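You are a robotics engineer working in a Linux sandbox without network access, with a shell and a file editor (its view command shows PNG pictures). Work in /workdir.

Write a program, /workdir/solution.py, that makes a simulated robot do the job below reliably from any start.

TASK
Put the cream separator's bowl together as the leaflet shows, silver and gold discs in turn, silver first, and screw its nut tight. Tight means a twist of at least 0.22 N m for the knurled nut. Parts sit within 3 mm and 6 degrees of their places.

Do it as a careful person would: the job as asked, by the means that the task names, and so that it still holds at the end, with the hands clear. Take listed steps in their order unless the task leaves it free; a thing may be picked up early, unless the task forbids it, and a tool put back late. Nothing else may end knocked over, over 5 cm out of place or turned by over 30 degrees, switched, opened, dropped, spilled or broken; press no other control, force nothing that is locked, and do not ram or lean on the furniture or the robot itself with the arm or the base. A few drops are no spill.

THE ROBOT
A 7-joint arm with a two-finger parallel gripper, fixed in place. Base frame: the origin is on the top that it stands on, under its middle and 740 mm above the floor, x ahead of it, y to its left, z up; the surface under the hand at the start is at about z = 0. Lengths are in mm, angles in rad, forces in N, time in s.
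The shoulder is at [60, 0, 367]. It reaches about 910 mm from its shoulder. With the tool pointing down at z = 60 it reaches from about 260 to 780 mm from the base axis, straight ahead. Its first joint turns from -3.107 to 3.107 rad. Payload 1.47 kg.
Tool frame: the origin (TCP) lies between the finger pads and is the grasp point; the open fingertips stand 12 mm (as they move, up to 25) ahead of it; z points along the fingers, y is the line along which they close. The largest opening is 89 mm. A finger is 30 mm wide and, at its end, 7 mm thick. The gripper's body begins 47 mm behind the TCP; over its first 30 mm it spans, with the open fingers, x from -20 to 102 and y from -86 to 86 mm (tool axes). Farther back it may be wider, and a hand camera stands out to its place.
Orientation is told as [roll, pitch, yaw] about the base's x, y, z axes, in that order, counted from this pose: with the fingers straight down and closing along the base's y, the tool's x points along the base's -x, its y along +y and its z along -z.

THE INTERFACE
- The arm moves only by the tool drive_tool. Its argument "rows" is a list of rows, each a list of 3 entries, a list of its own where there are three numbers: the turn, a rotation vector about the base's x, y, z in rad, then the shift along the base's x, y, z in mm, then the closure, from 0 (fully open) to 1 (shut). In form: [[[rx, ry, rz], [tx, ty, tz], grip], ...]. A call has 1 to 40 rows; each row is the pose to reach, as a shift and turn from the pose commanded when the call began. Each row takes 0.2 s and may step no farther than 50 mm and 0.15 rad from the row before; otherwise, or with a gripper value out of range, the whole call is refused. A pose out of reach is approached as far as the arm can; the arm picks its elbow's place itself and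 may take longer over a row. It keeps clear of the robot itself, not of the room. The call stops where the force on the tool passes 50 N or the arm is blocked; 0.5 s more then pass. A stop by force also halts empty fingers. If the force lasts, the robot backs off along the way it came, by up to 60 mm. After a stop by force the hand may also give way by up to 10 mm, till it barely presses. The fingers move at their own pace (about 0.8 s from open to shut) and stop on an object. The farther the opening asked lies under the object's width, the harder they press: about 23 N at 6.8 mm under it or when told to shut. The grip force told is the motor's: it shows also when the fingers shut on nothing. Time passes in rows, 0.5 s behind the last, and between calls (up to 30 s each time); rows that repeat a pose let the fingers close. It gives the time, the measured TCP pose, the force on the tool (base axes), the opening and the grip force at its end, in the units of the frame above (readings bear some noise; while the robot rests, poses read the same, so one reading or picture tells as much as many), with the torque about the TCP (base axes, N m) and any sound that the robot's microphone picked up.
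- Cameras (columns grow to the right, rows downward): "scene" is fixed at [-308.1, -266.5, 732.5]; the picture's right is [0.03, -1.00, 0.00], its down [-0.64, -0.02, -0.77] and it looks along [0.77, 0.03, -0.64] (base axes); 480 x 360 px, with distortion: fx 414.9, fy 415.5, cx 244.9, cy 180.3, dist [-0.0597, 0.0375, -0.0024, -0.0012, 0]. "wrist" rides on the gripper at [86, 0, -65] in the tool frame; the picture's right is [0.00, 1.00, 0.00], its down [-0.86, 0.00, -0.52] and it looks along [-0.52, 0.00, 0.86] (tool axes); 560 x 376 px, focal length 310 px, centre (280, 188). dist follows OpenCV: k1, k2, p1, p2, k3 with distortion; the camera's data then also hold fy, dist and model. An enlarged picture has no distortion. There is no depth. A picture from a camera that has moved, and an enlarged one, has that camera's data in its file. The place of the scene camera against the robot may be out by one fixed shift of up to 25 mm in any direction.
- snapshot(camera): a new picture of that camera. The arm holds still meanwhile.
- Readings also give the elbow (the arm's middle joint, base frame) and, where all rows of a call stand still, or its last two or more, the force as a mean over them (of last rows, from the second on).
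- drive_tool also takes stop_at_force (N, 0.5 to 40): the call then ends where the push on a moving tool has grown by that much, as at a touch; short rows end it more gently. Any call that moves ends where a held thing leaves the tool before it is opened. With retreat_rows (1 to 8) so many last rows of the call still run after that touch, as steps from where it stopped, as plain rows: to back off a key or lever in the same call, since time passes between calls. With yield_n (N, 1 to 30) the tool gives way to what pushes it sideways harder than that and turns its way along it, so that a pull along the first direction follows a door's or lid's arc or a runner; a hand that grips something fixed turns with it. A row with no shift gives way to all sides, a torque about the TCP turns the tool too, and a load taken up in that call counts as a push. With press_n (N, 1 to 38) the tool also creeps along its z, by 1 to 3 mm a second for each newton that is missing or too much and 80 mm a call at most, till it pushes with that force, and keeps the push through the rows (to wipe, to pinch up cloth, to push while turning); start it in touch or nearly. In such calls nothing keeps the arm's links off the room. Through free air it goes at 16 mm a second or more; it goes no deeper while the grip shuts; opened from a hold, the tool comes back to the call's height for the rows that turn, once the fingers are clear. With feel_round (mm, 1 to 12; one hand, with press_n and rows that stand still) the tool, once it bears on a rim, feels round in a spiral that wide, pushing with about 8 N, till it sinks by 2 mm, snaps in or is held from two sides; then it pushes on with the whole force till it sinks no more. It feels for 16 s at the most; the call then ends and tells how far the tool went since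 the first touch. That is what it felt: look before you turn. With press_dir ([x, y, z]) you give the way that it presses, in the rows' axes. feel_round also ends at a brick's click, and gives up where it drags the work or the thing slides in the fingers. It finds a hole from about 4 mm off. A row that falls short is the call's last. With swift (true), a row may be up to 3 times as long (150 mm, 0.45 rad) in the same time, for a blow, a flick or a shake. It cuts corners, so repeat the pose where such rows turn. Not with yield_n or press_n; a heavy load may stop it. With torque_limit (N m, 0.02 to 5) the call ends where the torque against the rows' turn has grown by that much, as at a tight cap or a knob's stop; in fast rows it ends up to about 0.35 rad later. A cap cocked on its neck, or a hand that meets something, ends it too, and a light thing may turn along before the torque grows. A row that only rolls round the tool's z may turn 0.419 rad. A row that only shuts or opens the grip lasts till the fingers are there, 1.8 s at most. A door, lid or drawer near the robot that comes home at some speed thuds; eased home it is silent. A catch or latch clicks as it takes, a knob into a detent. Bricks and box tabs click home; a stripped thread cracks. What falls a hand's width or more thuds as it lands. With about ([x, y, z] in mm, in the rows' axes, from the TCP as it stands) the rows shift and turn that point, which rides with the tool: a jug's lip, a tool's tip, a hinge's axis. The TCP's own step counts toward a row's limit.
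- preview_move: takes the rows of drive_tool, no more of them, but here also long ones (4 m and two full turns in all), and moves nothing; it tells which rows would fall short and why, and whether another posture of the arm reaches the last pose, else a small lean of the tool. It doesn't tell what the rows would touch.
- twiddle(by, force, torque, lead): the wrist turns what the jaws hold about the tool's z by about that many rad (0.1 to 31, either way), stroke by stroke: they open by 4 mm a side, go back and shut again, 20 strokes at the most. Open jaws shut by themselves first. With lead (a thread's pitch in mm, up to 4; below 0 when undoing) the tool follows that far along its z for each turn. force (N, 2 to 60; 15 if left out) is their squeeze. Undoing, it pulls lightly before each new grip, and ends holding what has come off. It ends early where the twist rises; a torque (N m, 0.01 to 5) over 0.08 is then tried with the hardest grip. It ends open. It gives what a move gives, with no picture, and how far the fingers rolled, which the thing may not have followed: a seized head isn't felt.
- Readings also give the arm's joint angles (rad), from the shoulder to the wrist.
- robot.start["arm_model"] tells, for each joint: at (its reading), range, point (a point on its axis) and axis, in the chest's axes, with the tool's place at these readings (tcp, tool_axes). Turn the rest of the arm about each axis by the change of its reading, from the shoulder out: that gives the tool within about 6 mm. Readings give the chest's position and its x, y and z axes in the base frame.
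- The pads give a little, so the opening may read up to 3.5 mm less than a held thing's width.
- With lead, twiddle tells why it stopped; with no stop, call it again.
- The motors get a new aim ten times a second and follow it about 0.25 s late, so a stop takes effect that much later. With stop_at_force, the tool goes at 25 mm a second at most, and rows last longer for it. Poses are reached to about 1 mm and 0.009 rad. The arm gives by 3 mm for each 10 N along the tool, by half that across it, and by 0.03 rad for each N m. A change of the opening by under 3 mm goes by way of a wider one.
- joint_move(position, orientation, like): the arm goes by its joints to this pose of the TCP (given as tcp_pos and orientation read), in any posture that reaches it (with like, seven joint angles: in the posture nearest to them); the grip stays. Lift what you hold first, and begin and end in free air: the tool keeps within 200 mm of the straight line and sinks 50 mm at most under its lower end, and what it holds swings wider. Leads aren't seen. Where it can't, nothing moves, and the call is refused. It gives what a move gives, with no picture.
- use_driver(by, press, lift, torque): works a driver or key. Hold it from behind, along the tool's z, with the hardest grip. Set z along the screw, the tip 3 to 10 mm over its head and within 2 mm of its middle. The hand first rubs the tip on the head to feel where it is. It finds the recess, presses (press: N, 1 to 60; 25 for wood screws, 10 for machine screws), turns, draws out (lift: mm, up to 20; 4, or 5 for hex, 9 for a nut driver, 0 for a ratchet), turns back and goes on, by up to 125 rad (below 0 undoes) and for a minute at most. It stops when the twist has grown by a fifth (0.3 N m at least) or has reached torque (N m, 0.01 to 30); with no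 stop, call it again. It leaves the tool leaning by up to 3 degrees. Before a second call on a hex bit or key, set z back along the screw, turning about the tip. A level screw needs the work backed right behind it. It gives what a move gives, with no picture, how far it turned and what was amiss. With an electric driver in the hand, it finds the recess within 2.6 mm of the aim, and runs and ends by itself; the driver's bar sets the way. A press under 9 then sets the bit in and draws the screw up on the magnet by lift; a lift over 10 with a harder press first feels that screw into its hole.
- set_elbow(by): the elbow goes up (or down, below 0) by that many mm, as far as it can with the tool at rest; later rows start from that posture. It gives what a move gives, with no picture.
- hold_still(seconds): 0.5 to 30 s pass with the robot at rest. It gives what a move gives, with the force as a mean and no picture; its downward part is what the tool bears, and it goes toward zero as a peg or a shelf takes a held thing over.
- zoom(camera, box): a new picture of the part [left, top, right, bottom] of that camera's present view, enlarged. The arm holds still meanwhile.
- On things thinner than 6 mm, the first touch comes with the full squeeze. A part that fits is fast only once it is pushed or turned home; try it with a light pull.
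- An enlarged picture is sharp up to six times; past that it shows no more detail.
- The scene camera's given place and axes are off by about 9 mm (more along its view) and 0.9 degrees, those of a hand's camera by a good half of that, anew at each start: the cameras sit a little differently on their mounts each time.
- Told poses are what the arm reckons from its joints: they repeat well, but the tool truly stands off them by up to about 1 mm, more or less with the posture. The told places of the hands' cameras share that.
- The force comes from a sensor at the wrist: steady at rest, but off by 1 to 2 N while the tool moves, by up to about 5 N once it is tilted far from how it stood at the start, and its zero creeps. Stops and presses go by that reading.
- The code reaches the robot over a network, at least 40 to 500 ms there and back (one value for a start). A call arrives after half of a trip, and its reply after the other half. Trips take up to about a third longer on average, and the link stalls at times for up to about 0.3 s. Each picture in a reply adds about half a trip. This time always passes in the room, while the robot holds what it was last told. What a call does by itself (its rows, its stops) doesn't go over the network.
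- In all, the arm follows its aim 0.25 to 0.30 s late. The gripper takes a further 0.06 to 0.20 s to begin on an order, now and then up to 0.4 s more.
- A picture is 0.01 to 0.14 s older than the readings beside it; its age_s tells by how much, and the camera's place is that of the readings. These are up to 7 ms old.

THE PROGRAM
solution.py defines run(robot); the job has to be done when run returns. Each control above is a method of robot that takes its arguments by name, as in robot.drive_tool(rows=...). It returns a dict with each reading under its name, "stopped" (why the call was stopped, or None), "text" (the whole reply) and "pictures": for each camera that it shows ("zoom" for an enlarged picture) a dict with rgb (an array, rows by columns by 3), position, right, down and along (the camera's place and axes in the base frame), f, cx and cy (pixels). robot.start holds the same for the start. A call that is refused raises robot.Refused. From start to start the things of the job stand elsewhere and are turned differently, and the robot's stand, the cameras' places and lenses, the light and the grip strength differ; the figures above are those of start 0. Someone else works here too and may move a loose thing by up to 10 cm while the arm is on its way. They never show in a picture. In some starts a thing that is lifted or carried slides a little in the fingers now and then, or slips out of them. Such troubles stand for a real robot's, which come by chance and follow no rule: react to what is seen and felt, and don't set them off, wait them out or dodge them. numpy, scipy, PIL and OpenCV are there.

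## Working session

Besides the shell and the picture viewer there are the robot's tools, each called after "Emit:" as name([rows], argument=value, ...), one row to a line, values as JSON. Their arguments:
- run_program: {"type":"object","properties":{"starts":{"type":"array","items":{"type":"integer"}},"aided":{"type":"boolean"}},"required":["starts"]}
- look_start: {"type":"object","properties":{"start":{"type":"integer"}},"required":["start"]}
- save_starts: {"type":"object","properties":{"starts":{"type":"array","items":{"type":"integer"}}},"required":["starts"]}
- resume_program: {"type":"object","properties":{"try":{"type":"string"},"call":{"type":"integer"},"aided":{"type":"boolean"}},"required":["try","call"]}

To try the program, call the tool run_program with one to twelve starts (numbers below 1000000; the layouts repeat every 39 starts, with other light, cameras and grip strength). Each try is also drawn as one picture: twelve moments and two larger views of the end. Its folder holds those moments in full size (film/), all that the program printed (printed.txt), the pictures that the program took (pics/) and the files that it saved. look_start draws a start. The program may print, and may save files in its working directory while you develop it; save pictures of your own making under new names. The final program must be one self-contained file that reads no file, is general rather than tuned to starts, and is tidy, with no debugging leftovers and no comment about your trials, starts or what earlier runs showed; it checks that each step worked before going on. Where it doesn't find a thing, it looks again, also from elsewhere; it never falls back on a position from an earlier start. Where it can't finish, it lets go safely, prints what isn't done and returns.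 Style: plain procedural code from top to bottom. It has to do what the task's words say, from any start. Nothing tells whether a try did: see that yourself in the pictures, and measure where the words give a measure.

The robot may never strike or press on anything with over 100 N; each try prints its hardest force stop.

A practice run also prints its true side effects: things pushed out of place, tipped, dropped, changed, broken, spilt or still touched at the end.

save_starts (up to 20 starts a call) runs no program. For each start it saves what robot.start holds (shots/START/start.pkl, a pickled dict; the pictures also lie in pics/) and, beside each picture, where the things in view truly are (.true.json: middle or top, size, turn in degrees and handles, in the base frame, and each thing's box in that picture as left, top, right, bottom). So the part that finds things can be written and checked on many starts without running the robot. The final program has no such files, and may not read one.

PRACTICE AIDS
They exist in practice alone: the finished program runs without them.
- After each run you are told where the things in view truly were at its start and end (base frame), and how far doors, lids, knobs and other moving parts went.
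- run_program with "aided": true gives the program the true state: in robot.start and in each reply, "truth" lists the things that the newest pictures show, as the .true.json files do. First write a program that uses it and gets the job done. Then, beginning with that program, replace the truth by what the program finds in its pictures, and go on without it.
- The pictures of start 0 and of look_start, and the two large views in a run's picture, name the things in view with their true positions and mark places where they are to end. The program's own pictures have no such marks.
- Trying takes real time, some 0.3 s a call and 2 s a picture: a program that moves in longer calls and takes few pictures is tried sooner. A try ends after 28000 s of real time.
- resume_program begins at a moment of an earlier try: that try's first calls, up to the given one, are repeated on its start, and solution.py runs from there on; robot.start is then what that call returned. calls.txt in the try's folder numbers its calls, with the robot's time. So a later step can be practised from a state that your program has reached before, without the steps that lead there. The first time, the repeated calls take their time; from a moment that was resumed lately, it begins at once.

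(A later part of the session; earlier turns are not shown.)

```bash
cd /workdir; cat mk.sh; wc -l src/*.py my/*.py; cat src/00_head.py src/10_see.py
```

```text
cd /workdir; cat src/[0-9]*.py my/dev.py > solution.py; python3 -m py_compile solution.py
   70 src/00_head.py
  233 src/10_see.py
  121 src/20_arm.py
  152 src/30_move.py
  147 src/40_find.py
  213 src/50_job.py
    5 my/a.py
    9 my/b.py
   10 my/cam.py
   29 my/dev.py
   37 my/exp2.py
   18 my/exp3.py
   45 my/explib.py
   32 my/geo.py
   31 my/kin.py
   14 my/lib.py
   12 my/mont.py
   17 my/rep.py
   37 my/replay.py
   22 my/shots.py
 1254 total
"""Assemble the cream separator's bowl: ring, distributor, ten discs, necked disc, hood, nut.

Every part is a solid of revolution. It is found by fitting its circles to the edges in the hand
camera's pictures, measured again in the fingers beside the spindle, lowered by feel and checked
where it sits. Lengths are in mm, angles in rad.
"""
from types import SimpleNamespace as Record

import cv2
import numpy as np
from scipy.optimize import least_squares, minimize
from scipy.spatial import ConvexHull
from scipy.spatial.transform import Rotation

UP = np.array([0.0, 0.0, 1.0])

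# Shapes, as (radius, height over the foot): "body" is the outer profile, "edges" are the circles
# that show as edges, "skin" is a circle on which the colour is read.
DISC = dict(body=[(30, 0), (30, 2), (15.3, 16.4)], edges=[(30, 1.6), (15.3, 16.4), (11.4, 16.4)],
            skin=(23, 8.9), rests=24.2)
SHAPES = {
    "base": Record(body=[(39.5, 26), (39.5, 33), (32.4, 33.1), (32.4, 39), (31, 41), (7, 41.1), (7, 123), (5.4, 125)],
                   edges=[(39.3, 32.8), (5.6, 125)], skin=(47, 25), rests=0, colour="wood"),
    "ring": Record(body=[(38.5, 0), (38.5, 0.1)], edges=[(38.5, 2.4), (33.7, 2.4)],
                   skin=(36.1, 4.2), rests=12, colour="red"),
    "distributor": Record(body=[(26, 0), (26, 3), (13.5, 16), (10.8, 16.1), (10.8, 59), (9.2, 62)],
                          edges=[(26, 2.5), (10.8, 59), (7.5, 62)], skin=(20, 9.3), rests=0, colour="grey"),
    "silver disc": Record(colour="grey", **DISC),
    "gold disc": Record(colour="gold", **DISC),
    "necked disc": Record(body=[(30, 0), (30, 2), (14.5, 17), (14.5, 33), (13.5, 34)],
                          edges=[(30, 1.6), (14.3, 33.2), (11.5, 34)], skin=(23, 8.9), rests=0, colour="blue"),
    "hood": Record(body=[(36.6, 0), (36, 44), (18.6, 63), (18.6, 80), (17.6, 81)],
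                   edges=[(36.6, 1), (18.3, 80.5), (7.6, 81)], skin=(13, 81), rests=0, colour="grey"),
    "nut": Record(body=[(16.8, 0), (16.8, 13), (16, 14)], edges=[(16.3, 13.7), (6.8, 14)],
                  skin=(11.5, 14), rests=0, colour="gold"),
}
EDGE_FLOOR = 0.025
WORKSPACE = np.array([[-100.0, -750.0], [1050.0, 1000.0]])

# The robot: its shoulder axis, its mounting plate, and its foot and post as columns (x, y, radius, top).
SHOULDER = np.array([60.0, 0.0])
PLATE, PLATE_TOP = np.array([[-140.0, -125.0], [147.0, 215.0]]), 100.0
ROBOT_COLUMNS = np.array([[60.0, 0.0, 70.0, 330.0], [-100.0, 170.0, 35.0, 1200.0]])
FINGERS_DOWN = np.diag([-1.0, 1.0, -1.0])
CAMERA = np.array([86.0, 0.0, -65.0])
CAMERA_DOWN = 0.54  # the hand's tilt at which its camera looks straight down
WIDEST = 89.0
TRAVEL_HEIGHT = 215.0
AZIMUTHS = np.radians(np.arange(-175, 180, 10))
MOUNT_SPREAD = np.array([5.0, 5.0, 5.0, 0.01, 0.01, 0.01])
ASSEMBLY = ["ring", "distributor"] + ["silver disc", "gold disc"] * 5 + ["necked disc", "hood", "nut"]
PLAIN_DISCS = ("silver disc", "gold disc")
UNREACHABLE = 100.0

# Grasps. The point of the part's axis at "level" over its foot comes to lie at x and y in the tool's axes,
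# "depth" behind the fingertips. The hand leans, so that the spindle passes in front of its body.
LEAN = 0.66
DISC_GRASP = Record(level=1, x=-6, ys=[0], depth=6, width=60, opening=76, release=72, tilt=LEAN, falls=7)
GRASPS = {
    "ring": Record(level=2, x=-8, ys=[-36, 36], depth=6, width=4, opening=22, release=14, tilt=LEAN, falls=14.5),
    "distributor": Record(level=50, x=0, ys=[0], depth=10, width=21.6, opening=48, release=40, tilt=LEAN, falls=0),
    "silver disc": DISC_GRASP,
    "gold disc": DISC_GRASP,
    "necked disc": Record(level=30, x=-4, ys=[0], depth=7, width=29, opening=52, release=45, tilt=LEAN, falls=0),
    "hood": Record(level=76.5, x=-4, ys=[0], depth=7, width=37.2, opening=60, release=55, tilt=LEAN, falls=0),
    "nut": Record(level=9, x=0, ys=[0], depth=5.5, width=33.5, opening=55, release=50, tilt=0.0, falls=0),
}
SPINDLE_TOP = 125.0
CARRY_HEIGHT = 142.0
SEATS = [33, 41] + [44 + 3.5 * k for k in range(11)] + [37, 118]


# ---------------------------------------------------------------- pictures

def turn(vector):
    return Rotation.from_rotvec(vector).as_matrix()


def unit(vector):
    return vector / np.linalg.norm(vector, axis=-1, keepdims=True)


def make_view(picture, mount=np.zeros(6)):
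    """A picture with its camera, corrected by the mount's shift and turn (camera axes)."""
    told = Rotation.from_matrix([picture["right"], picture["down"], picture["along"]]).as_matrix()
    rgb = np.asarray(picture["rgb"])[..., :3].astype(np.float32)
    view = Record(rgb=rgb, told=(np.array(picture["position"], float), told), dist=picture.get("dist"),
                  f=np.array([picture["f"], picture.get("fy") or picture["f"]]),
                  middle=np.array([picture["cx"], picture["cy"]]), clear=np.ones(rgb.shape[:2], np.float32),
                  soft=cv2.GaussianBlur(np.log(rgb + 25), (0, 0), 0.9))
    remount(view, mount)
    return view


def remount(view, mount):
    position, axes = view.told
    view.position = position + mount[:3] @ axes
    view.axes = turn(mount[3:]).T @ axes


def project(view, points):
    local = (points - view.position) @ view.axes.T
    xy = local[..., :2] / np.maximum(local[..., 2:], 5.0)
    if view.dist is not None:
        k1, k2, p1, p2 = view.dist[:4]
        x, y = np.clip(xy[..., 0], -2, 2), np.clip(xy[..., 1], -2, 2)
        r2 = x * x + y * y
        grow = 1 + k1 * r2 + k2 * r2 * r2
        xy = np.stack([x * grow + 2 * p1 * x * y + p2 * (r2 + 2 * x * x),
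                       y * grow + p1 * (r2 + 2 * y * y) + 2 * p2 * x * y], -1)
    return xy * view.f + view.middle


def ground_point(view, pixel, height):
    ray = np.r_[(np.asarray(pixel) - view.middle) / view.f, 1.0] @ view.axes
    return view.position + ray * (height - view.position[2]) / min(ray[2], -0.2)


def sample(image, pixels, border=cv2.BORDER_CONSTANT):
    grid = pixels.astype(np.float32)
    if grid.ndim == 2:
        return cv2.remap(image, grid[None], None, cv2.INTER_LINEAR, borderMode=border)[0]
    return cv2.remap(image, grid, None, cv2.INTER_LINEAR, borderMode=border)


def chroma(rgb):
    """Redness and blueness against green, whatever the brightness."""
    level = np.log(rgb + 6.0)
    return np.stack([level[..., 0] - level[..., 1], level[..., 2] - level[..., 1]], -1)


def bench_tint(view):
    """The chroma of the bench top, the commonest bright warm colour; other colours are judged against it."""
    rgb = view.rgb[view.clear > 0]
    tints = chroma(rgb)
    warm = (tints[:, 0] - tints[:, 1] > 0.08) & (rgb[:, 1] > np.percentile(rgb[:, 1], 35))
    counts, red, blue = np.histogram2d(*tints[warm].T, bins=80, range=[(-0.4, 0.4), (-0.8, 0.0)])
    i, j = np.unravel_index(cv2.GaussianBlur(counts, (0, 0), 2).argmax(), counts.shape)
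    return np.array([red[i], blue[j]]) + 0.005


def has_colour(tint, colour):
    red, blue = tint[..., 0], tint[..., 1]
    return {"grey": (blue > 0.03) & (blue < 0.55) & (np.abs(red) < 0.2),
            "gold": (blue < -0.3) & (red > 0.03) & (red < 0.45),
            "blue": (blue > 0.5) & (red < -0.25),
            "red": (red > 0.35) & (blue > -0.25),
            "wood": (red > 0.12) & (red < 0.5) & (blue < 0.0)}[colour]


# ---------------------------------------------------------------- finding round parts

def circle(radius, height, count, phase=0.0):
    angles = np.linspace(0, 2 * np.pi, count, endpoint=False) + phase
    return np.stack([radius * np.cos(angles), radius * np.sin(angles), np.full(count, float(height))], -1)


def frame_of(axis):
    """The shortest turn that takes the vertical to this axis."""
    side = np.cross(UP, axis)
    size = np.linalg.norm(side)
    return turn(side / size * np.arctan2(size, axis[2])) if size > 1e-6 else np.diag([1.0, axis[2], axis[2]])


def hidden_by(part, points, eye):
    """Which of these points the part's body hides from the eye."""
    frame = frame_of(part.axis)
    local, eye = (points - part.foot) @ frame, (eye - part.foot) @ frame
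    radii, heights = np.array(SHAPES[part.kind].body).T
    levels = np.unique(np.r_[heights, np.linspace(heights[0], heights[-1], 24)])
    share = (levels - local[:, 2:]) / (eye[2] - local[:, 2:])
    crossing = local[:, None, :2] + share[..., None] * (eye[:2] - local[:, None, :2])
    inside = np.linalg.norm(crossing, axis=-1) < np.interp(levels, heights, radii) - 0.3
    return (inside & (share > 0) & (np.abs(levels - local[:, 2:]) > 1.5)).any(1)


def outline(view, part, others=(), circles=None):
    """The visible points of the part's edge circles, in its own axes, with their tangents and circle numbers."""
    circles = circles or SHAPES[part.kind].edges
    rings = [circle(r, z, int(24 + 1.2 * r)) for r, z in circles]
    points = np.vstack(rings)
    which = np.concatenate([np.full(len(ring), k) for k, ring in enumerate(rings)])
    world = part.foot + points @ frame_of(part.axis).T
    seen = sample(view.clear, project(view, world)) > 0.99
    for body in (part, *others):
        if body.kind != "ring":
            seen &= ~hidden_by(body, world, view.position)
    return points[seen], unit(np.cross(UP, points[seen])), which[seen], seen.mean()


def find_edges(view, points, tangents, reach):
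    """The best edge within reach (pixels) across each model point: its pixel, normal and strength."""
    pixels = project(view, points)
    along = unit(project(view, points + 0.05 * tangents) - pixels)
    normals = np.stack([along[:, 1], -along[:, 0]], -1)
    steps = np.arange(-np.ceil(reach) - 1, np.ceil(reach) + 1.1, 0.5)
    line = pixels[:, None] + steps[None, :, None] * normals[:, None]
    profile = sum(sample(view.soft, line + k * along[:, None], cv2.BORDER_REPLICATE) for k in (-1.5, 0, 1.5)) / 3
    slope = np.linalg.norm(profile[:, 2:] - profile[:, :-2], axis=-1)
    before, here, after = slope[:, :-2], slope[:, 1:-1], slope[:, 2:]
    peaks = (here >= before) & (here > after)
    worth = peaks * np.sqrt(here) * np.exp(-0.7 * (steps[2:-2] / reach) ** 2)
    rows, best = np.arange(len(points)), worth.argmax(1)
    before, here, after = before[rows, best], here[rows, best], after[rows, best]
    offset = steps[2:-2][best] + 0.25 * (before - after) / np.minimum(before - 2 * here + after, -1e-6)
    return pixels + offset[:, None] * normals, normals, here * peaks[rows, best]


def fit_part(view, guess, freedom=(50, 50, 0.01, 1e-4), reaches=(4, 2.5, 1.2, 0.8), others=(), circles=None):
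    """Move a guessed part till its circles lie on the picture's edges.

    freedom: how far it may plausibly be off in x, y, z and tilt; reaches: search widths in mm.
    The result's support is the share of its visible outline that the picture confirms.
    """
    part = Record(kind=guess.kind, foot=np.array(guess.foot, float), axis=np.array(guess.axis, float),
                  support=0.0, shown=0.0)
    scale = view.f[0] / max((part.foot - view.position) @ view.axes[2], 30.0)
    spread = np.array([*freedom, freedom[3]], float)
    start, change = frame_of(part.axis), np.zeros(5)

    def placed(change, points):
        return guess.foot + change[:3] + points @ (start @ turn([change[3], change[4], 0])).T

    for reach in reaches:
        points, tangents, which, part.shown = outline(view, part, others, circles)
        if len(points) < 12:
            return part
        tangents = tangents @ frame_of(part.axis).T
        points = points @ frame_of(part.axis).T @ (start @ turn([change[3], change[4], 0]))
        pixels, normals, strength = find_edges(view, placed(change, points), tangents, max(reach * scale, 1.5))
        firm = strength > EDGE_FLOOR
        tolerance = max(0.25 * reach * scale, 0.4)

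        def misses(change):
            return ((project(view, placed(change, points)) - pixels) * normals).sum(1)

        for _ in range(4):
            miss = misses(change)
            slopes = np.stack([(misses(change + 1e-3 * e) - miss) * 1e3 for e in np.eye(5)], -1)
            weights = firm / (1 + (miss / tolerance) ** 2) / tolerance ** 2 / 4
            change -= np.linalg.solve((slopes.T * weights) @ slopes + np.diag(spread ** -2),
                                      (slopes.T * weights) @ miss + change / spread ** 2)
        part.foot, part.axis = guess.foot + change[:3], start @ turn([change[3], change[4], 0]) @ UP
    good = firm & (np.abs(misses(change)) < max(0.45 * scale, 0.9))
    part.support = float(np.mean([good[which == k].mean() for k in set(which) if (which == k).sum() > 5] or [0]))
    return part


def tint_of(view, part, others=()):
    """The part's colour against the bench's."""
    points, _, _, _ = outline(view, part, others, [SHAPES[part.kind].skin])
    if len(points) < 4:
        return np.full(2, np.nan)
    pixels = project(view, part.foot + points @ frame_of(part.axis).T)
    return np.median(chroma(sample(view.rgb, pixels)), axis=0) - view.tint


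def roundness_maps(view, corner, size, cell, circles):
    """For each circle (radius, height), how well it fits the picture round each cell of a level grid."""
    x, y = np.meshgrid(corner[0] + cell * np.arange(size[0]), corner[1] + cell * np.arange(size[1]))
    maps = []
    for radius, height in circles:
        pixels = project(view, np.stack([x, y, np.full(x.shape, height)], -1))
        level = sample(view.soft, pixels, cv2.BORDER_REPLICATE)
        gx, gy = (cv2.Sobel(level, cv2.CV_32F, i, 1 - i, scale=0.125) for i in (1, 0))
        xx, yy, xy = (gx * gx).sum(-1), (gy * gy).sum(-1), (gx * gy).sum(-1)
        weight = sample(view.clear, pixels) / (xx + yy + 0.03 ** 2)
        half = int(radius / cell) + 3
        u, v = np.meshgrid(*[np.arange(-half, half + 1.0)] * 2)
        band = np.exp(-(np.hypot(u, v) - radius / cell) ** 2)
        band /= band.sum() * np.maximum(u * u + v * v, 1)
        maps.append(cv2.filter2D((xx - yy) * weight, -1, band * (u * u - v * v), borderType=cv2.BORDER_CONSTANT)
                    + cv2.filter2D(2 * xy * weight, -1, band * 2 * u * v, borderType=cv2.BORDER_CONSTANT))
    return maps


def detect(view, kind, near=None, within=0.0, height=None, least=0.55):
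    """The upright parts of this kind in the picture (or near a place), the surest first."""
    shape = SHAPES[kind]
    height = shape.rests if height is None else height
    rows, columns = view.clear.shape
    seen = np.array([ground_point(view, (u, v), height)[:2] for u in (0, columns) for v in (0, rows)])
    low, high = np.maximum(seen.min(0), WORKSPACE[0]), np.minimum(seen.max(0), WORKSPACE[1])
    if near is not None:
        low, high = np.maximum(low, near[:2] - within - 45), np.minimum(high, near[:2] + within + 45)
    if (high - low).min() < 30:
        return []
    cell = float(np.clip(0.9 * (view.position[2] - height) / view.f[0], 0.8, 1.8))
    size = ((high - low) / cell).astype(int)
    score = np.mean(roundness_maps(view, low, size, cell, [(r, z + height) for r, z in shape.edges]), axis=0)
    peaks = np.argwhere((score == cv2.dilate(score, np.ones((15, 15)))) & (score > 0.3))
    found = []
    for row, column in sorted(peaks.tolist(), key=lambda p: -score[p[0], p[1]])[:24]:
        guess = Record(kind=kind, foot=np.r_[low + cell * np.array([column, row]), height], axis=UP)
        if near is not None and np.linalg.norm(guess.foot[:2] - near[:2]) > within:
            continue
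        if not has_colour(tint_of(view, guess), shape.colour):
            continue
        part = fit_part(view, guess, (50, 50, 2, 1e-4), (2.5, 1.2, 0.8))
        part.score = (part.support + float(score[row, column])) / 2
        if part.score > least and part.shown > 0.4:
            found.append(part)
    return sorted(found, key=lambda part: -part.score)
```

```bash
cd /workdir; cat src/20_arm.py src/30_move.py
```

```text
# ---------------------------------------------------------------- the arm

def wrapped(angle):
    return (angle + np.pi) % (2 * np.pi) - np.pi


def heading_of(point):
    return np.arctan2(point[..., 1] - SHOULDER[1], point[..., 0] - SHOULDER[0])


def hand_axes(azimuth, tilt):
    """The tool's axes with the camera toward this azimuth, and the wrist leaning away from it by tilt."""
    return turn(np.multiply.outer(azimuth - np.pi, UP)) @ turn([0, tilt, 0]) @ FINGERS_DOWN


def finger_tip(width):
    """How far the fingertips stand ahead of the TCP at this opening."""
    return np.interp(width, [0, 20, 34, 45, 60, 75, 89], [23.6, 24.4, 23.8, 22.8, 20.4, 16.6, 11.5])


def arm_model(start):
    model, chest = start["arm_model"], np.array(start["chest position"])
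    return Record(at=np.array(model["at"]), range=np.array(model["range"]), points=model["point"] + chest,
                  axes=unit(np.array(model["axis"])), tcp=model["tcp"] + chest,
                  tool=Rotation.from_matrix(np.transpose(model["tool_axes"])).as_matrix())


def arm_frames(arm, angles):
    """Joint points, joint axes, TCPs and tool axes for rows of joint angles."""
    rotation, shift, points, axes = np.tile(np.eye(3), (len(angles), 1, 1)), 0.0, [], []
    for point, axis, change in zip(arm.points, arm.axes, (angles - arm.at).T):
        points.append(rotation @ point + shift)
        axes.append(rotation @ axis)
        rotation = rotation @ turn(np.outer(change, axis))
        shift = points[-1] - rotation @ point
    return np.stack(points, 1), np.stack(axes, 1), rotation @ arm.tcp + shift, rotation @ arm.tool


def solve_arm(arm, tcps, tools):
    """Elbow-up joint angles for rows of tool poses, and by how much each falls short."""
    heading = heading_of(tcps)
    lean = tools[:, 0, 2] * np.cos(heading) + tools[:, 1, 2] * np.sin(heading)
    angles = np.tile([0, 0.6, 0, 2.1, 0, 0.0, 0], (len(tcps), 1))
    angles[:, 0], angles[:, 5] = heading, 0.9 - lean
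    angles[:, 6] = wrapped(heading - np.arctan2(tools[:, 1, 0], tools[:, 0, 0]))
    for step in range(50):
        points, axes, tcp, tool = arm_frames(arm, angles)
        miss = np.c_[(tcps - tcp) / 300, Rotation.from_matrix(tools @ tool.transpose(0, 2, 1)).as_rotvec()]
        slopes = np.concatenate([np.cross(axes, tcp[:, None] - points) / 300, axes], -1)
        beyond = angles - np.clip(angles, *(arm.range + [0.3, -0.3]).T)
        near_limit, swivel = 0.01 * (beyond != 0) * (step < 44), np.eye(7)[2] * 6e-4 * (step < 44)
        damping = (near_limit + swivel + 3e-4)[:, None] * np.eye(7)
        change = np.linalg.solve(slopes @ slopes.transpose(0, 2, 1) + damping, slopes @ miss[..., None]
                                 - (near_limit * beyond + swivel * angles)[..., None])[..., 0]
        change /= np.maximum(np.abs(change).max(1, keepdims=True) / 0.3, 1)
        angles = np.clip(angles + change, *(arm.range + [0.04, -0.04]).T)
    return angles, 300 * np.linalg.norm(miss, axis=1)


def hand_balls(width):
    """Balls (x, y, z, radius in tool axes) that fill the hand at this opening; the pads come first."""
    tip, side = finger_tip(width), width / 2
    half = [(x, side + 3.5, tip - back, 4.5) for x in (-11, 0, 11) for back in (4.5, 17, 30)]
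    half += [(0, side + 6, tip - 45, 14), (0, side + 19, tip - 60, 13), (0, side + 29, tip - 75, 14),
             (3, 26, -71, 25), (0, 20, -105, 34)]
    pairs = [(x, sign * y, z, radius) for x, y, z, radius in half for sign in (1, -1)]
    return np.array(pairs + [(3, 0, -70, 24), (-38, 0, -101, 25), (91, 0, -76, 26), (62, 0, -102, 15),
                             (0, 0, -150, 46), (0, 0, -200, 50)])


def columns_of(part):
    """Upright columns (x, y, radius, top) that cover a part."""
    radii, heights = np.array(SHAPES[part.kind].body).T
    levels = np.unique(np.r_[heights, np.linspace(heights[0], heights[-1], 6)])
    radii = np.interp(levels, heights, radii)
    middles = part.foot + np.outer(levels, part.axis)
    return np.c_[middles[:, :2], radii, middles[:, 2] + 2 + radii * np.hypot(*part.axis[:2])]


def over_plate(points):
    """From the nearest point of the robot's own mounting plate to these points, level."""
    return points[..., :2] - np.clip(points[..., :2], *PLATE)


def clearance(job, angles, width, columns):
    """For rows of joint angles, the room between the arm and each of the things round it.

    Beyond the area in which the parts lie stand the leaflet and the walls: a funnel is kept free of them.
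    """
    points, _, tcp, tool = arm_frames(job.arm, angles)
    hand = hand_balls(width)
    share = np.linspace(0, 1, 6)[:, None]
    forearm = points[:, None, 5] * (1 - share) + points[:, None, 3] * share
    balls = np.concatenate([tcp[:, None] + hand[:, :3] @ tool.transpose(0, 2, 1), forearm], 1)
    radii, height = np.r_[hand[:, 3], np.full(6, 58)], balls[..., 2]

    def gap(aside, above):
        return np.hypot(np.maximum(aside, 0), np.maximum(above, 0)) + np.minimum(np.maximum(aside, above), 0)

    aside = np.linalg.norm(balls[:, :, None, :2] - columns[:, :2], axis=-1) - columns[:, 2]
    things = gap(aside, height[..., None] - columns[:, 3])
    plate = gap(np.linalg.norm(over_plate(balls), axis=-1), height - PLATE_TOP)
    funnel = np.minimum(65 + 0.6 * height, 230) - (balls[..., :2] @ job.area[:, :2].T + job.area[:, 2]).max(-1)
    bench = height + 30 * (np.arange(len(radii)) < 18)
    return (np.dstack([things, plate, funnel, bench]) - radii[:, None]).min(1)


def rate_poses(job, tcps, tools, width, skip=()):
    """Joint angles for rows of tool poses and a cost for each: reach, room, joint limits, easy postures."""
    angles, short = solve_arm(job.arm, tcps, tools)
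    standing = [part for part in job.parts + job.bowl if not any(part is other for other in skip)]
    room = clearance(job, angles, width, np.vstack([job.fixtures] + [columns_of(part) for part in standing]))
    margin = np.minimum(angles - job.arm.range[:, 0], job.arm.range[:, 1] - angles).min(1)
    cost = (UNREACHABLE * (short > 1) + short + 25 * (room.min(1) < 0)
            + np.linalg.norm(np.maximum(22 - room, 0) ** 2, axis=1) / 50
            + 20 * np.maximum(0.3 - margin, 0) + 6 * np.maximum(0.45 - angles[:, 5], 0)
            + 6 * np.maximum(0.9 - angles[:, 3], 0) + 6 * np.maximum(-0.5 - angles[:, 1], 0)
            + 2 * np.abs(angles[:, 2]) + 0.3 * np.abs(angles[:, 6]))
    return angles, cost


# ---------------------------------------------------------------- moving and looking

class Trouble(Exception):
    """A step that cannot be done."""


def order(job, control, **arguments):
    job.reading = getattr(job.robot, control)(**arguments)
    return job.reading


def pose_of(reading):
    """The TCP and the tool's axes."""
    return np.array(reading["tcp_pos"]), Rotation.from_euler("xyz", reading["orientation"]).as_matrix() @ FINGERS_DOWN


def swing_between(before, after):
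    return Rotation.from_matrix(after @ before.T).as_rotvec()


def drive(job, poses, step=40.0, **limits):
    """Go in straight lines through these (TCP, tool axes), step mm a row, and come to rest.

    Tells whether the hand got there.
    """
    path = [pose_of(job.reading)]
    for tcp, tool in poses:
        (last_tcp, last_tool), swing = path[-1], swing_between(path[-1][1], tool)
        count = int(max(np.linalg.norm(tcp - last_tcp) / step, np.linalg.norm(swing) / 0.13)) + 1
        path += [(last_tcp + share * (tcp - last_tcp), turn(share * swing) @ last_tool)
                 for share in np.arange(1, count + 1) / count]
    path = path[1:]
    while path:
        from_tcp, from_tool = pose_of(job.reading)
        rows = [[swing_between(from_tool, tool).tolist(), (tcp - from_tcp).tolist(), 1 - job.opening / WIDEST]
                for tcp, tool in path[:39]]
        rows = rows[:np.argmax([np.linalg.norm(row[0]) > 2.9 for row in rows] + [True])]
        reply = order(job, "drive_tool", rows=rows + rows[-1:], **limits)
        if reply["stopped"] or np.linalg.norm(reply["tcp_pos"] - path[len(rows) - 1][0]) > 8:
            return False
        path = path[len(rows):]
    return True


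def shift(job, by, step=40.0, **limits):
    """Move the hand by this much without turning it."""
    tcp, tool = pose_of(job.reading)
    return drive(job, [(tcp + by, tool)], step, **limits)


def rise(job):
    """Go straight up till the fingers are above everything."""
    missing = TRAVEL_HEIGHT - job.reading["tcp_pos"][2]
    if missing > 20:
        shift(job, missing * UP)


def set_fingers(job, opening):
    job.opening = float(opening)
    shift(job, np.zeros(3))


def swing_to(job, tcp, tool, angles):
    """Go by the joints, which also sets the arm's posture."""
    orientation = Rotation.from_matrix(tool @ FINGERS_DOWN).as_euler("xyz")
    reply = order(job, "joint_move", position=tcp.tolist(), orientation=orientation.tolist(), like=angles.tolist())
    return not reply["stopped"]


def arc_to(job, tcp, tool):
    """Go round the shoulder to this pose, turning about the vertical, so that a held part stays level."""
    from_tcp, from_tool = pose_of(job.reading)
    headings = np.unwrap([heading_of(from_tcp), heading_of(tcp)])
    radii = [np.linalg.norm(end[:2] - SHOULDER) for end in (from_tcp, tcp)]
    azimuths = headings + wrapped([np.arctan2(end[1, 0], end[0, 0]) for end in (from_tool, tool)] - headings)
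    spin = azimuths[1] - azimuths[0]
    rest = swing_between(from_tool, turn(-spin * UP) @ tool)
    length = np.linalg.norm([np.ptp(headings) * max(radii), np.ptp(radii), tcp[2] - from_tcp[2]])
    count = int(max(length / 36, (abs(spin) + np.linalg.norm(rest)) / 0.12)) + 1
    poses = []
    for share in np.arange(1, count + 1) / count:
        heading, radius, height = (a + share * (b - a) for a, b in (headings, radii, (from_tcp[2], tcp[2])))
        poses.append((np.r_[SHOULDER + radius * np.array([np.cos(heading), np.sin(heading)]), height],
                      turn(share * spin * UP) @ turn(share * rest) @ from_tool))
    return drive(job, poses)


def travel(job, tcp, tool, angles):
    """Take the empty hand to a pose above everything."""
    rise(job)
    try:
        arrived = swing_to(job, tcp, tool, angles)
    except job.robot.Refused:
        arrived = arc_to(job, tcp, tool)
    return arrived


def box_round(job, point, span):
    """The part of the hand camera's present view that shows span mm round a point."""
    view = make_view(job.robot.start["pictures"]["wrist"], job.mount)
    (tcp, tool), (start_tcp, start_tool) = pose_of(job.reading), pose_of(job.robot.start)
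    point = start_tcp + start_tool @ ((point - tcp) @ tool)
    size = np.array(view.clear.shape[::-1])
    half = np.minimum(view.f[0] * span / ((point - view.position) @ view.axes[2]) * size / size[1], size) / 2
    middle = np.clip(project(view, point), half, size - half)
    return np.r_[middle - half, middle + half].tolist()


def look(job, point=None, span=110):
    """A picture from the hand's camera, enlarged round a point if one is given.

    The fingers and the robot's plate are marked as being in the way.
    """
    if point is None:
        picture = job.robot.snapshot(camera="wrist")["pictures"]["wrist"]
    else:
        picture = job.robot.zoom(camera="wrist", box=box_round(job, point, span))["pictures"]["zoom"]
    view = make_view(picture, job.mount)
    tcp, tool = pose_of(job.reading)
    tip, side = finger_tip(job.reading["grip_width"]), job.reading["grip_width"] / 2
    pad = [(x, side + y, tip - z) for x in (-16, 16) for y in (-0.5, 9) for z in (-1, 50)]
    link = [(x, side + y, tip - z) for x in (-12, 12) for y, z in ((5, 15), (14, 15), (45, 70), (0, 70))]
    blocks = [tcp + (np.array(block) * [1, sign, 1]) @ tool.T for block in (pad, link) for sign in (1, -1)]
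    plate = np.array([(x, y, z) for x in np.linspace(*PLATE[:, 0], 12) for y in np.linspace(*PLATE[:, 1], 12)
                      for z in (70, PLATE_TOP)])
    for block in blocks + [plate[(plate - view.position) @ view.axes[2] > 20]]:
        if len(block):
            cv2.fillConvexPoly(view.clear, cv2.convexHull(project(view, block).round().astype(np.int32)), 0)
    view.tint = bench_tint(view) if job.tint is None else job.tint
    return view


def effort(job, angles):
    """A small cost for the way from the present posture."""
    return 0.25 * np.abs(angles - job.reading["joint angles"]).sum(1)


def look_down(job, place, height, side=None):
    """A picture from straight above a place, or from as near to it as the arm can go.

    side: the azimuth, counted from the arm's heading, that the camera should rather take.
    """
    outward = place[:2] - SHOULDER
    eye = np.r_[SHOULDER + unit(outward) * np.clip(np.linalg.norm(outward), 240, 680), height]
    tools = hand_axes(heading_of(eye) + AZIMUTHS, CAMERA_DOWN)
    tcps = eye - tools @ CAMERA
    angles, cost = rate_poses(job, tcps, tools, WIDEST)
    best = np.argmin(cost + (effort(job, angles) if side is None else 4 * np.abs(wrapped(AZIMUTHS - side))))
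    travel(job, tcps[best], tools[best], angles[best])
    return look(job)
```

```bash
cd /workdir; cat src/40_find.py src/50_job.py; cat my/dev.py
```

```text
# ---------------------------------------------------------------- taking stock

def apart(one, other):
    return np.linalg.norm(one.foot[:2] - other.foot[:2])


def radius_of(kind):
    return max(radius for radius, _ in SHAPES[kind].body)


def overlaps(part, others):
    return any(apart(part, other) < radius_of(part.kind) + radius_of(other.kind) - 6 for other in others)


def sightings_in(view):
    """Every part that the picture seems to show, each with the pixel of its middle."""
    found = [part for kind in SHAPES for part in detect(view, kind, least=0.5)]
    for part in found:
        part.view, part.level = view, np.mean(SHAPES[part.kind].edges, axis=0)[1]
        part.pixel = project(view, part.foot + part.level * UP)
    return found


def grouped(sightings, within):
    """The sightings that different pictures agree on, the best confirmed group first."""
    groups = []
    for part in sorted(sightings, key=lambda part: -part.score):
        part.foot = ground_point(part.view, part.pixel, SHAPES[part.kind].rests + part.level) - part.level * UP
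        same = [group for group in groups if group[0].kind == part.kind and apart(group[0], part) < within]
        if not same:
            groups.append([part])
        elif all(other.view is not part.view for other in same[0]):
            same[0].append(part)
    groups = [group for group in groups if len(group) > 1]
    return sorted(groups, key=lambda group: -sum(part.score ** 2 for part in group))


def stock_of(groups):
    """The groups that can be real: no more of a kind than there are, and no two in one place."""
    kept = []
    for group in groups:
        part = group[0]
        wanted = sum(other[0].kind == part.kind for other in kept) < (["base"] + ASSEMBLY).count(part.kind)
        if wanted and not overlaps(part, [other[0] for other in kept]):
            kept.append(group)
    return kept


def calibrate(job, views, groups):
    """Find how the camera really sits on the hand, from parts seen in several pictures."""
    def misses(mount):
        for view in views:
            remount(view, mount)
        places = [np.array([ground_point(part.view, part.pixel, SHAPES[part.kind].rests + part.level)
                            for part in group]) for group in groups]
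        return np.r_[np.ravel([miss for place in places for miss in place - place.mean(0)]), mount / MOUNT_SPREAD]

    job.mount = least_squares(misses, job.mount, x_scale=MOUNT_SPREAD, loss="soft_l1", f_scale=0.6).x
    misses(job.mount)


def board_in_scene(job):
    """Roughly where the blue drying board lies, from the fixed camera."""
    view = make_view(job.robot.start["pictures"]["scene"])
    tint = chroma(cv2.GaussianBlur(view.rgb, (0, 0), 1)) - bench_tint(view)
    blue = ((tint[..., 1] > 0.4) & (tint[..., 0] < -0.25)).astype(np.uint8)
    count, _, sizes, middles = cv2.connectedComponentsWithStats(blue)
    return ground_point(view, middles[1 + sizes[1:, 4].argmax()], 10)[:2] if count > 1 else pose_of(job.robot.start)[0][:2]


def mark_area(job, places):
    """Note the area that is known to be free of walls: these places and the robot's own."""
    job.places += [place[:2] for place in places]
    job.area = ConvexHull([SHOULDER + [0, 20], SHOULDER - [0, 20]] + job.places).equations


def survey(job):
    """Look over the bench from above till the base and every part have shown in two pictures."""
    board = board_in_scene(job)
    mark_area(job, [board, pose_of(job.robot.start)[0]])
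    middle = SHOULDER + 480 * unit(board - SHOULDER)
    stations = [(middle, 520, 1.4), (middle, 520, -1.4), (board, 480, None), (pose_of(job.robot.start)[0], 520, None)]
    views, sightings, base, stock = [], [], None, []
    while stations and (len(views) < 4 or len(stock) < 1 + len(ASSEMBLY)):
        views.append(look_down(job, *stations.pop(0)))
        job.tint = views[0].tint
        sightings += sightings_in(views[-1])
        stock = stock_of(grouped(sightings, 28))
        if len(views) > 2 and stock:
            for within in (28, 10):
                calibrate(job, views, stock_of(grouped(sightings, within)))
            stock = stock_of(grouped(sightings, 5))
        bases = [group[0] for group in stock if group[0].kind == "base"]
        if bases and base is None:
            base = bases[0].foot[:2]
            mark_area(job, [base])
            around = [base + 170 * circle(1, 0, 5, heading_of(base))[k, :2] for k in (0, 2, 3, 1, 4)]
            stations = ([(base, 320, 0.0), (base, 520, None), (board, 480, None)]
                        + [(place, 480, None) for place in around])
    found = [Record(kind=group[0].kind, foot=np.median([part.foot for part in group], axis=0), axis=UP)
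             for group in stock]
    job.bowl = [part for part in found if part.kind == "base"]
    job.parts = [part for part in found if part.kind != "base"]
    mark_area(job, [part.foot for part in found])
    if not job.bowl:
        raise Trouble("the bowl's base was not found")
    discs = [part for part in found if part.kind in PLAIN_DISCS]
    job.fixtures = np.vstack([job.fixtures, np.r_[job.bowl[0].foot[:2], 70, 25]]
                             + [np.r_[part.foot[:2], size] for part in discs for size in ((11, 44), (55, 6))])


def update_parts(job, view):
    """Bring the list of loose parts up to date with a picture, since someone may have moved one."""
    doubtful = []
    for part in job.parts:
        others = [other for other in job.parts + job.bowl if other is not part and apart(part, other) < 150]
        if outline(view, part, others)[3] > 0.55:
            again = fit_part(view, part, (20, 20, 0.01, 1e-4), (3, 1.5, 0.8), others)
            if again.support > 0.5 and has_colour(tint_of(view, again, others), SHAPES[part.kind].colour):
                part.foot = again.foot
            else:
                doubtful.append(part)
    job.parts = [part for part in job.parts if not any(part is other for other in doubtful)]
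    add_parts(job, view, {part.kind for part in doubtful})


def add_parts(job, view, kinds):
    """Add the parts of these kinds that the picture shows and the list lacks."""
    for part in sorted([part for kind in kinds for part in detect(view, kind)], key=lambda part: -part.score):
        known = sum(other.kind == part.kind for other in job.parts + job.bowl)
        if known < ASSEMBLY.count(part.kind) and not overlaps(part, job.parts + job.bowl):
            part.foot[2] = SHAPES[part.kind].rests
            job.parts.append(part)


def rest_under(view, ring):
    """Columns for the wooden rails that the ring lies on, if it does."""
    along = np.arange(-44, 45, 4.0)
    bars = np.vstack([np.c_[along, np.full(along.size, side)] for side in (-24, 24)] + [np.c_[0 * along, 1.1 * along]])
    bare = np.abs(np.linalg.norm(bars, axis=1) - 36) > 6
    placings = [ring.foot + np.c_[bars, np.zeros(len(bars))] @ turn(yaw * UP).T for yaw in np.radians(range(0, 180, 2))]
    redness = np.clip(chroma(cv2.GaussianBlur(view.rgb, (0, 0), 1))[..., 0] - view.tint[0], 0, 0.2) * view.clear
    scores = [sample(redness.astype(np.float32), project(view, points[bare])).mean() for points in placings]
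    points = placings[np.argmax(scores)]
    return np.c_[points[:, :2], np.full(len(points), 4), points[:, 2]] if max(scores) > 0.06 else np.zeros((0, 4))


# ---------------------------------------------------------------- picking up

def held_point(grasp, y):
    return np.array([grasp.x, y, finger_tip(grasp.width) - grasp.depth])


def plan_grasp(job, part, grasp):
    """The best way to take a part: the hand's pose at it, and its pose and posture high above it."""
    spot = part.foot + grasp.level * part.axis
    tools = np.tile(frame_of(part.axis) @ hand_axes(heading_of(spot) + AZIMUTHS, grasp.tilt), (len(grasp.ys), 1, 1))
    points = np.repeat([held_point(grasp, y) for y in grasp.ys], len(AZIMUTHS), axis=0)
    tcps = spot - (tools @ points[..., None])[..., 0]
    above = np.c_[tcps[:, :2], np.full(len(tcps), TRAVEL_HEIGHT)]
    _, low_cost = rate_poses(job, tcps, tools, grasp.opening, [part])
    angles, high_cost = rate_poses(job, above, tools, grasp.opening)
    cost = low_cost + 0.5 * high_cost
    best = np.argmin(cost + effort(job, angles))
    return Record(tcp=tcps[best], tool=tools[best], point=points[best], above=above[best], angles=angles[best],
                  cost=cost[best], grasp=grasp)


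def nearest_part(job, kind, place):
    return min([part for part in job.parts if part.kind == kind], default=None,
               key=lambda part: np.linalg.norm(part.foot[:2] - place[:2]))


def holding(job, grasp):
    return grasp.width - 4.5 < job.reading["grip_width"] < grasp.width + 3 and job.reading["grip_width"] > 1.2


def pick(job, kind):
    """One try at taking a part of this kind. Returns how it lies in the hand, or None."""
    grasp = GRASPS[kind]
    part = nearest_part(job, kind, job.bowl[0].foot)
    if part is None:
        raise Trouble(f"no {kind} was found")
    plan = plan_grasp(job, part, grasp)
    travel(job, plan.above, plan.tool, plan.angles)
    set_fingers(job, WIDEST if kind == "ring" else grasp.opening)
    view = look(job)
    update_parts(job, view)
    if not any(part is other for other in job.parts):
        print("moved", kind, part.foot.round())
        return None
    fixtures = job.fixtures
    if kind == "ring":
        job.fixtures = np.vstack([fixtures, rest_under(view, part)])
    plan, job.fixtures = plan_grasp(job, part, grasp), fixtures
    if np.linalg.norm(swing_between(pose_of(job.reading)[1], plan.tool)) > 0.3:
        travel(job, plan.above, plan.tool, plan.angles)
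    job.opening = grasp.opening
    drive(job, [(plan.above, plan.tool), (plan.tcp + 42 * UP, plan.tool)])
    view = look(job)
    close = fit_part(view, part, (20, 20, 0.5, 1e-4), (4, 2, 1, 0.8))
    print(f"pick {kind} at {part.foot.round(1)} cost {plan.cost:.1f} close {(close.foot - part.foot).round(1)} {close.support:.2f}",
          np.round(job.reading["joint angles"], 1))
    if close.support < 0.5:
        rise(job)
        return None
    tcp = plan.tcp + (close.foot - part.foot) * [1, 1, 0]
    drive(job, [(tcp + 36 * UP, plan.tool), (tcp, plan.tool)], step=5, stop_at_force=4)
    missing = job.reading["tcp_pos"][2] - tcp[2]
    set_fingers(job, 0)
    print(f"   short {missing:.1f} width {job.reading['grip_width']} F {job.reading['ft_force']}")
    if not holding(job, grasp):
        set_fingers(job, grasp.opening)
        rise(job)
        return None
    job.parts = [other for other in job.parts if other is not part]
    tcp, tool = pose_of(job.reading)
    held = Record(kind=kind, grasp=grasp, foot=(close.foot - tcp) @ tool * [1, 0, 1] + [0, plan.point[1], 0],
                  axis=close.axis @ tool)
    away = over_plate(close.foot)
    away = np.r_[unit(away) * max(radius_of(kind) + 18 - np.linalg.norm(away), 0), 0]
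    drive(job, [(tcp + lift, tool)
                for lift in (12 * UP, 25 * UP, 28 * UP + away, (CARRY_HEIGHT - close.foot[2]) * UP + away)], step=25)
    return held


# ---------------------------------------------------------------- putting on the spindle

def in_room(job, held):
    """Where the held part is now."""
    tcp, tool = pose_of(job.reading)
    return Record(kind=held.kind, foot=tcp + tool @ held.foot, axis=tool @ held.axis)


def upright_tool(held, azimuth):
    """Tool axes, at about this azimuth, with which the held part stands upright."""
    tool = hand_axes(azimuth, held.grasp.tilt)
    return frame_of(tool @ held.axis).T @ tool


def plan_placing(job, held, seat):
    """The hand's pose and posture beside the spindle, from where the camera sees both it and the held part."""
    base = job.bowl[0].foot
    azimuths = heading_of(base) + AZIMUTHS
    tools = np.array([upright_tool(held, azimuth) for azimuth in azimuths])
    stand_off = (radius_of(held.kind) + 28) * np.c_[np.cos(azimuths), np.sin(azimuths), 0 * azimuths]
    beside = base + CARRY_HEIGHT * UP - stand_off - tools @ held.foot
    _, low_cost = rate_poses(job, base + seat * UP - tools @ held.foot, tools, held.grasp.release, job.bowl)
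    angles, high_cost = rate_poses(job, beside, tools, held.grasp.width, job.bowl)
    best = np.argmin(low_cost + high_cost + 2 * effort(job, angles))
    return Record(tcp=beside[best], tool=tools[best], angles=angles[best], azimuth=azimuths[best])


def find_spindle(job, view, others=()):
    """The spindle's foot as this picture has it."""
    base = job.bowl[0]
    circles = [(18.3, 117.5), (5.6, SPINDLE_TOP)] if job.bowl[-1].kind == "hood" else None
    hiding = [part for part in job.bowl[1:] if part.kind != "hood"]
    return fit_part(view, base, (10, 10, 0.01, 1e-4), (3, 1.5, 0.8), [*others, *hiding], circles)


def measure_held(job, view, held):
    """Correct how the part lies in the hand from a picture of it there."""
    part = fit_part(view, in_room(job, held), (5, 5, 2, 0.1), (5, 2.5, 1.2, 0.7), circles=SHAPES[held.kind].edges + [(36, 43)] * (held.kind == 'hood'))
    tcp, tool = pose_of(job.reading)
    print(f"   held moved {((part.foot - tcp) @ tool - held.foot).round(1)} tilt {(part.axis @ tool - held.axis).round(3)} {part.support:.2f}")
    held.foot, held.axis = (part.foot - tcp) @ tool, part.axis @ tool
    return part


def lower(job, held, level):
    """Lower the held part by feel till its foot is at this level or it goes no farther. Tells the level reached."""
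    reached = in_room(job, held).foot[2]
    for force in (5, 7, 9, 11, 11):
        give = 0.2 * np.array(job.reading["ft_force"]) * [1, 1, 0] * (force > 5)
        tcp, tool = pose_of(job.reading)
        drive(job, [(tcp + give, tool), (tcp + give + (level - reached) * UP, tool)], step=3.5, stop_at_force=force)
        before, reached = reached, in_room(job, held).foot[2]
        print(f"   reached {reached:.1f} of {level} F {job.reading['ft_force']} w {job.reading['grip_width']} {(job.reading['stopped'] or '')[:50]}")
        if reached < level + 3.5 or not holding(job, held.grasp) or (force > 7 and before - reached < 1.5):
            break
    return reached


def study(job, kind):
    print("SLIP", kind, job.reading["text"])
    where = pose_of(job.reading)[0]
    job.robot.snapshot(camera="scene")
    set_fingers(job, WIDEST)
    look_down(job, where, 400, 1.4)
    look_down(job, where, 400, -1.4)
    raise Trouble("slipped " + kind)


def place(job, held, seat):
    """Lower the held part over the spindle and let go of it there."""
    grasp = held.grasp
    level = SPINDLE_TOP - 1.5 if held.kind == "nut" else seat + (grasp.falls or -1.5)
    plan = plan_placing(job, held, level)
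    for _ in range(3):
        if not holding(job, grasp):
            study(job, held.kind)
        if not arc_to(job, plan.tcp, plan.tool):
            print("carry stopped", job.reading["stopped"], job.reading["tcp_pos"], job.reading["grip_width"])
            if holding(job, grasp):
                swing_to(job, plan.tcp, plan.tool, plan.angles)
        if not holding(job, grasp):
            study(job, held.kind)
        part = measure_held(job, look(job), held)
        spindle = find_spindle(job, look(job, job.bowl[0].foot + 90 * UP, 80), [part])
        print(f"   spindle {(spindle.foot - job.bowl[0].foot).round(1)} {spindle.support:.2f}", np.round(job.reading["joint angles"], 1))
        tcp, tool = pose_of(job.reading)
        righting = frame_of(part.axis).T if held.kind != "nut" else np.eye(3)
        over, tool = spindle.foot - righting @ (part.foot - tcp), righting @ tool
        drive(job, [(over + CARRY_HEIGHT * UP, tool), (over + (SPINDLE_TOP + 8) * UP, tool)])
        drive(job, [(over + (SPINDLE_TOP + 4) * UP, tool)])
        reached = lower(job, held, level)
        if not holding(job, grasp):
            study(job, held.kind)
        if reached < level + 4:
            return plan
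        shift(job, (CARRY_HEIGHT - reached) * UP)
    raise Trouble("jammed")


def check_seat(job, kind, seat):
    view = look(job, job.bowl[0].foot + 80 * UP, 95)
    base = find_spindle(job, view)
    part = fit_part(view, Record(kind=kind, foot=base.foot + seat * UP, axis=UP), (1.5, 1.5, 4, 0.1), (3, 1.5, 0.8), job.bowl[:2])
    print(f"   seat {(part.foot - base.foot - seat * UP).round(1)} tilt {part.axis[:2].round(3)} {part.support:.2f} {tint_of(view, part, job.bowl[:2]).round(2)}")


def run(robot):
    job = Record(robot=robot, reading=robot.start, opening=WIDEST,
                 arm=arm_model(robot.start), mount=np.zeros(6), tint=None, parts=[], bowl=[], places=[],
                 fixtures=ROBOT_COLUMNS)
    survey(job)
    print("mount", (job.mount * [1, 1, 1, 1e3, 1e3, 1e3]).round(1), "base", job.bowl[0].foot.round(1), len(job.parts), job.reading["time_s"])
    for kind, seat in zip(ASSEMBLY, SEATS):
        for _ in range(4):
            held = pick(job, kind)
            if held:
                break
        plan = place(job, held, seat)
        if kind == "nut":
            for _ in range(4):
                reply = order(job, "twiddle", by=12, lead=1.5, torque=0.35, force=15)
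                print("twiddle", reply["fingers rolled"], reply["tcp_pos"], reply["stopped"])
                if reply["stopped"]:
                    break
            job.opening = 55
            shift(job, 80 * UP)
        else:
            set_fingers(job, held.grasp.release)
            tcp, tool = pose_of(job.reading)
            drive(job, [(np.r_[tcp[:2], plan.tcp[2]], tool), (plan.tcp, plan.tool)])
        check_seat(job, kind, seat)
        job.bowl.append(Record(kind=kind, foot=job.bowl[0].foot + seat * UP, axis=UP))


import pickle as _pickle, time as _time
class _Log:
    def __init__(s, robot):
        s.robot, s.start, s.Refused, s.log = robot, robot.start, robot.Refused, [('start', {}, robot.start)]
    def __getattr__(s, name):
        def call(**k):
            try: r = getattr(s.robot, name)(**k)
            except s.robot.Refused as e:
                s.log.append((name, k, str(e))); print('REFUSED', name, str(e)[:200]); raise
            s.log.append((name, k, r)); return r
        return call
_run = run
def run(robot):
    logged = _Log(robot)
    import builtins, io
    out = io.StringIO(); real = builtins.print
    builtins.print = lambda *a, **k: real(f'[{len(logged.log)-1}]', *a, file=out)
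    try: _run(logged)
    except Exception as e:
        import traceback
        out.write(traceback.format_exc()); real('FAILED', repr(e))
    finally:
        builtins.print = real; open('out.txt', 'w').write(out.getvalue()); real(out.getvalue().splitlines()[-1])
        for name, k, r in logged.log:
            if isinstance(r, dict) and r.get('pictures'):
                for p in r['pictures'].values(): p['rgb'] = cv2.imencode('.png', np.asarray(p['rgb']))[1]
        _pickle.dump(logged.log, open('log.pkl', 'wb'))
```

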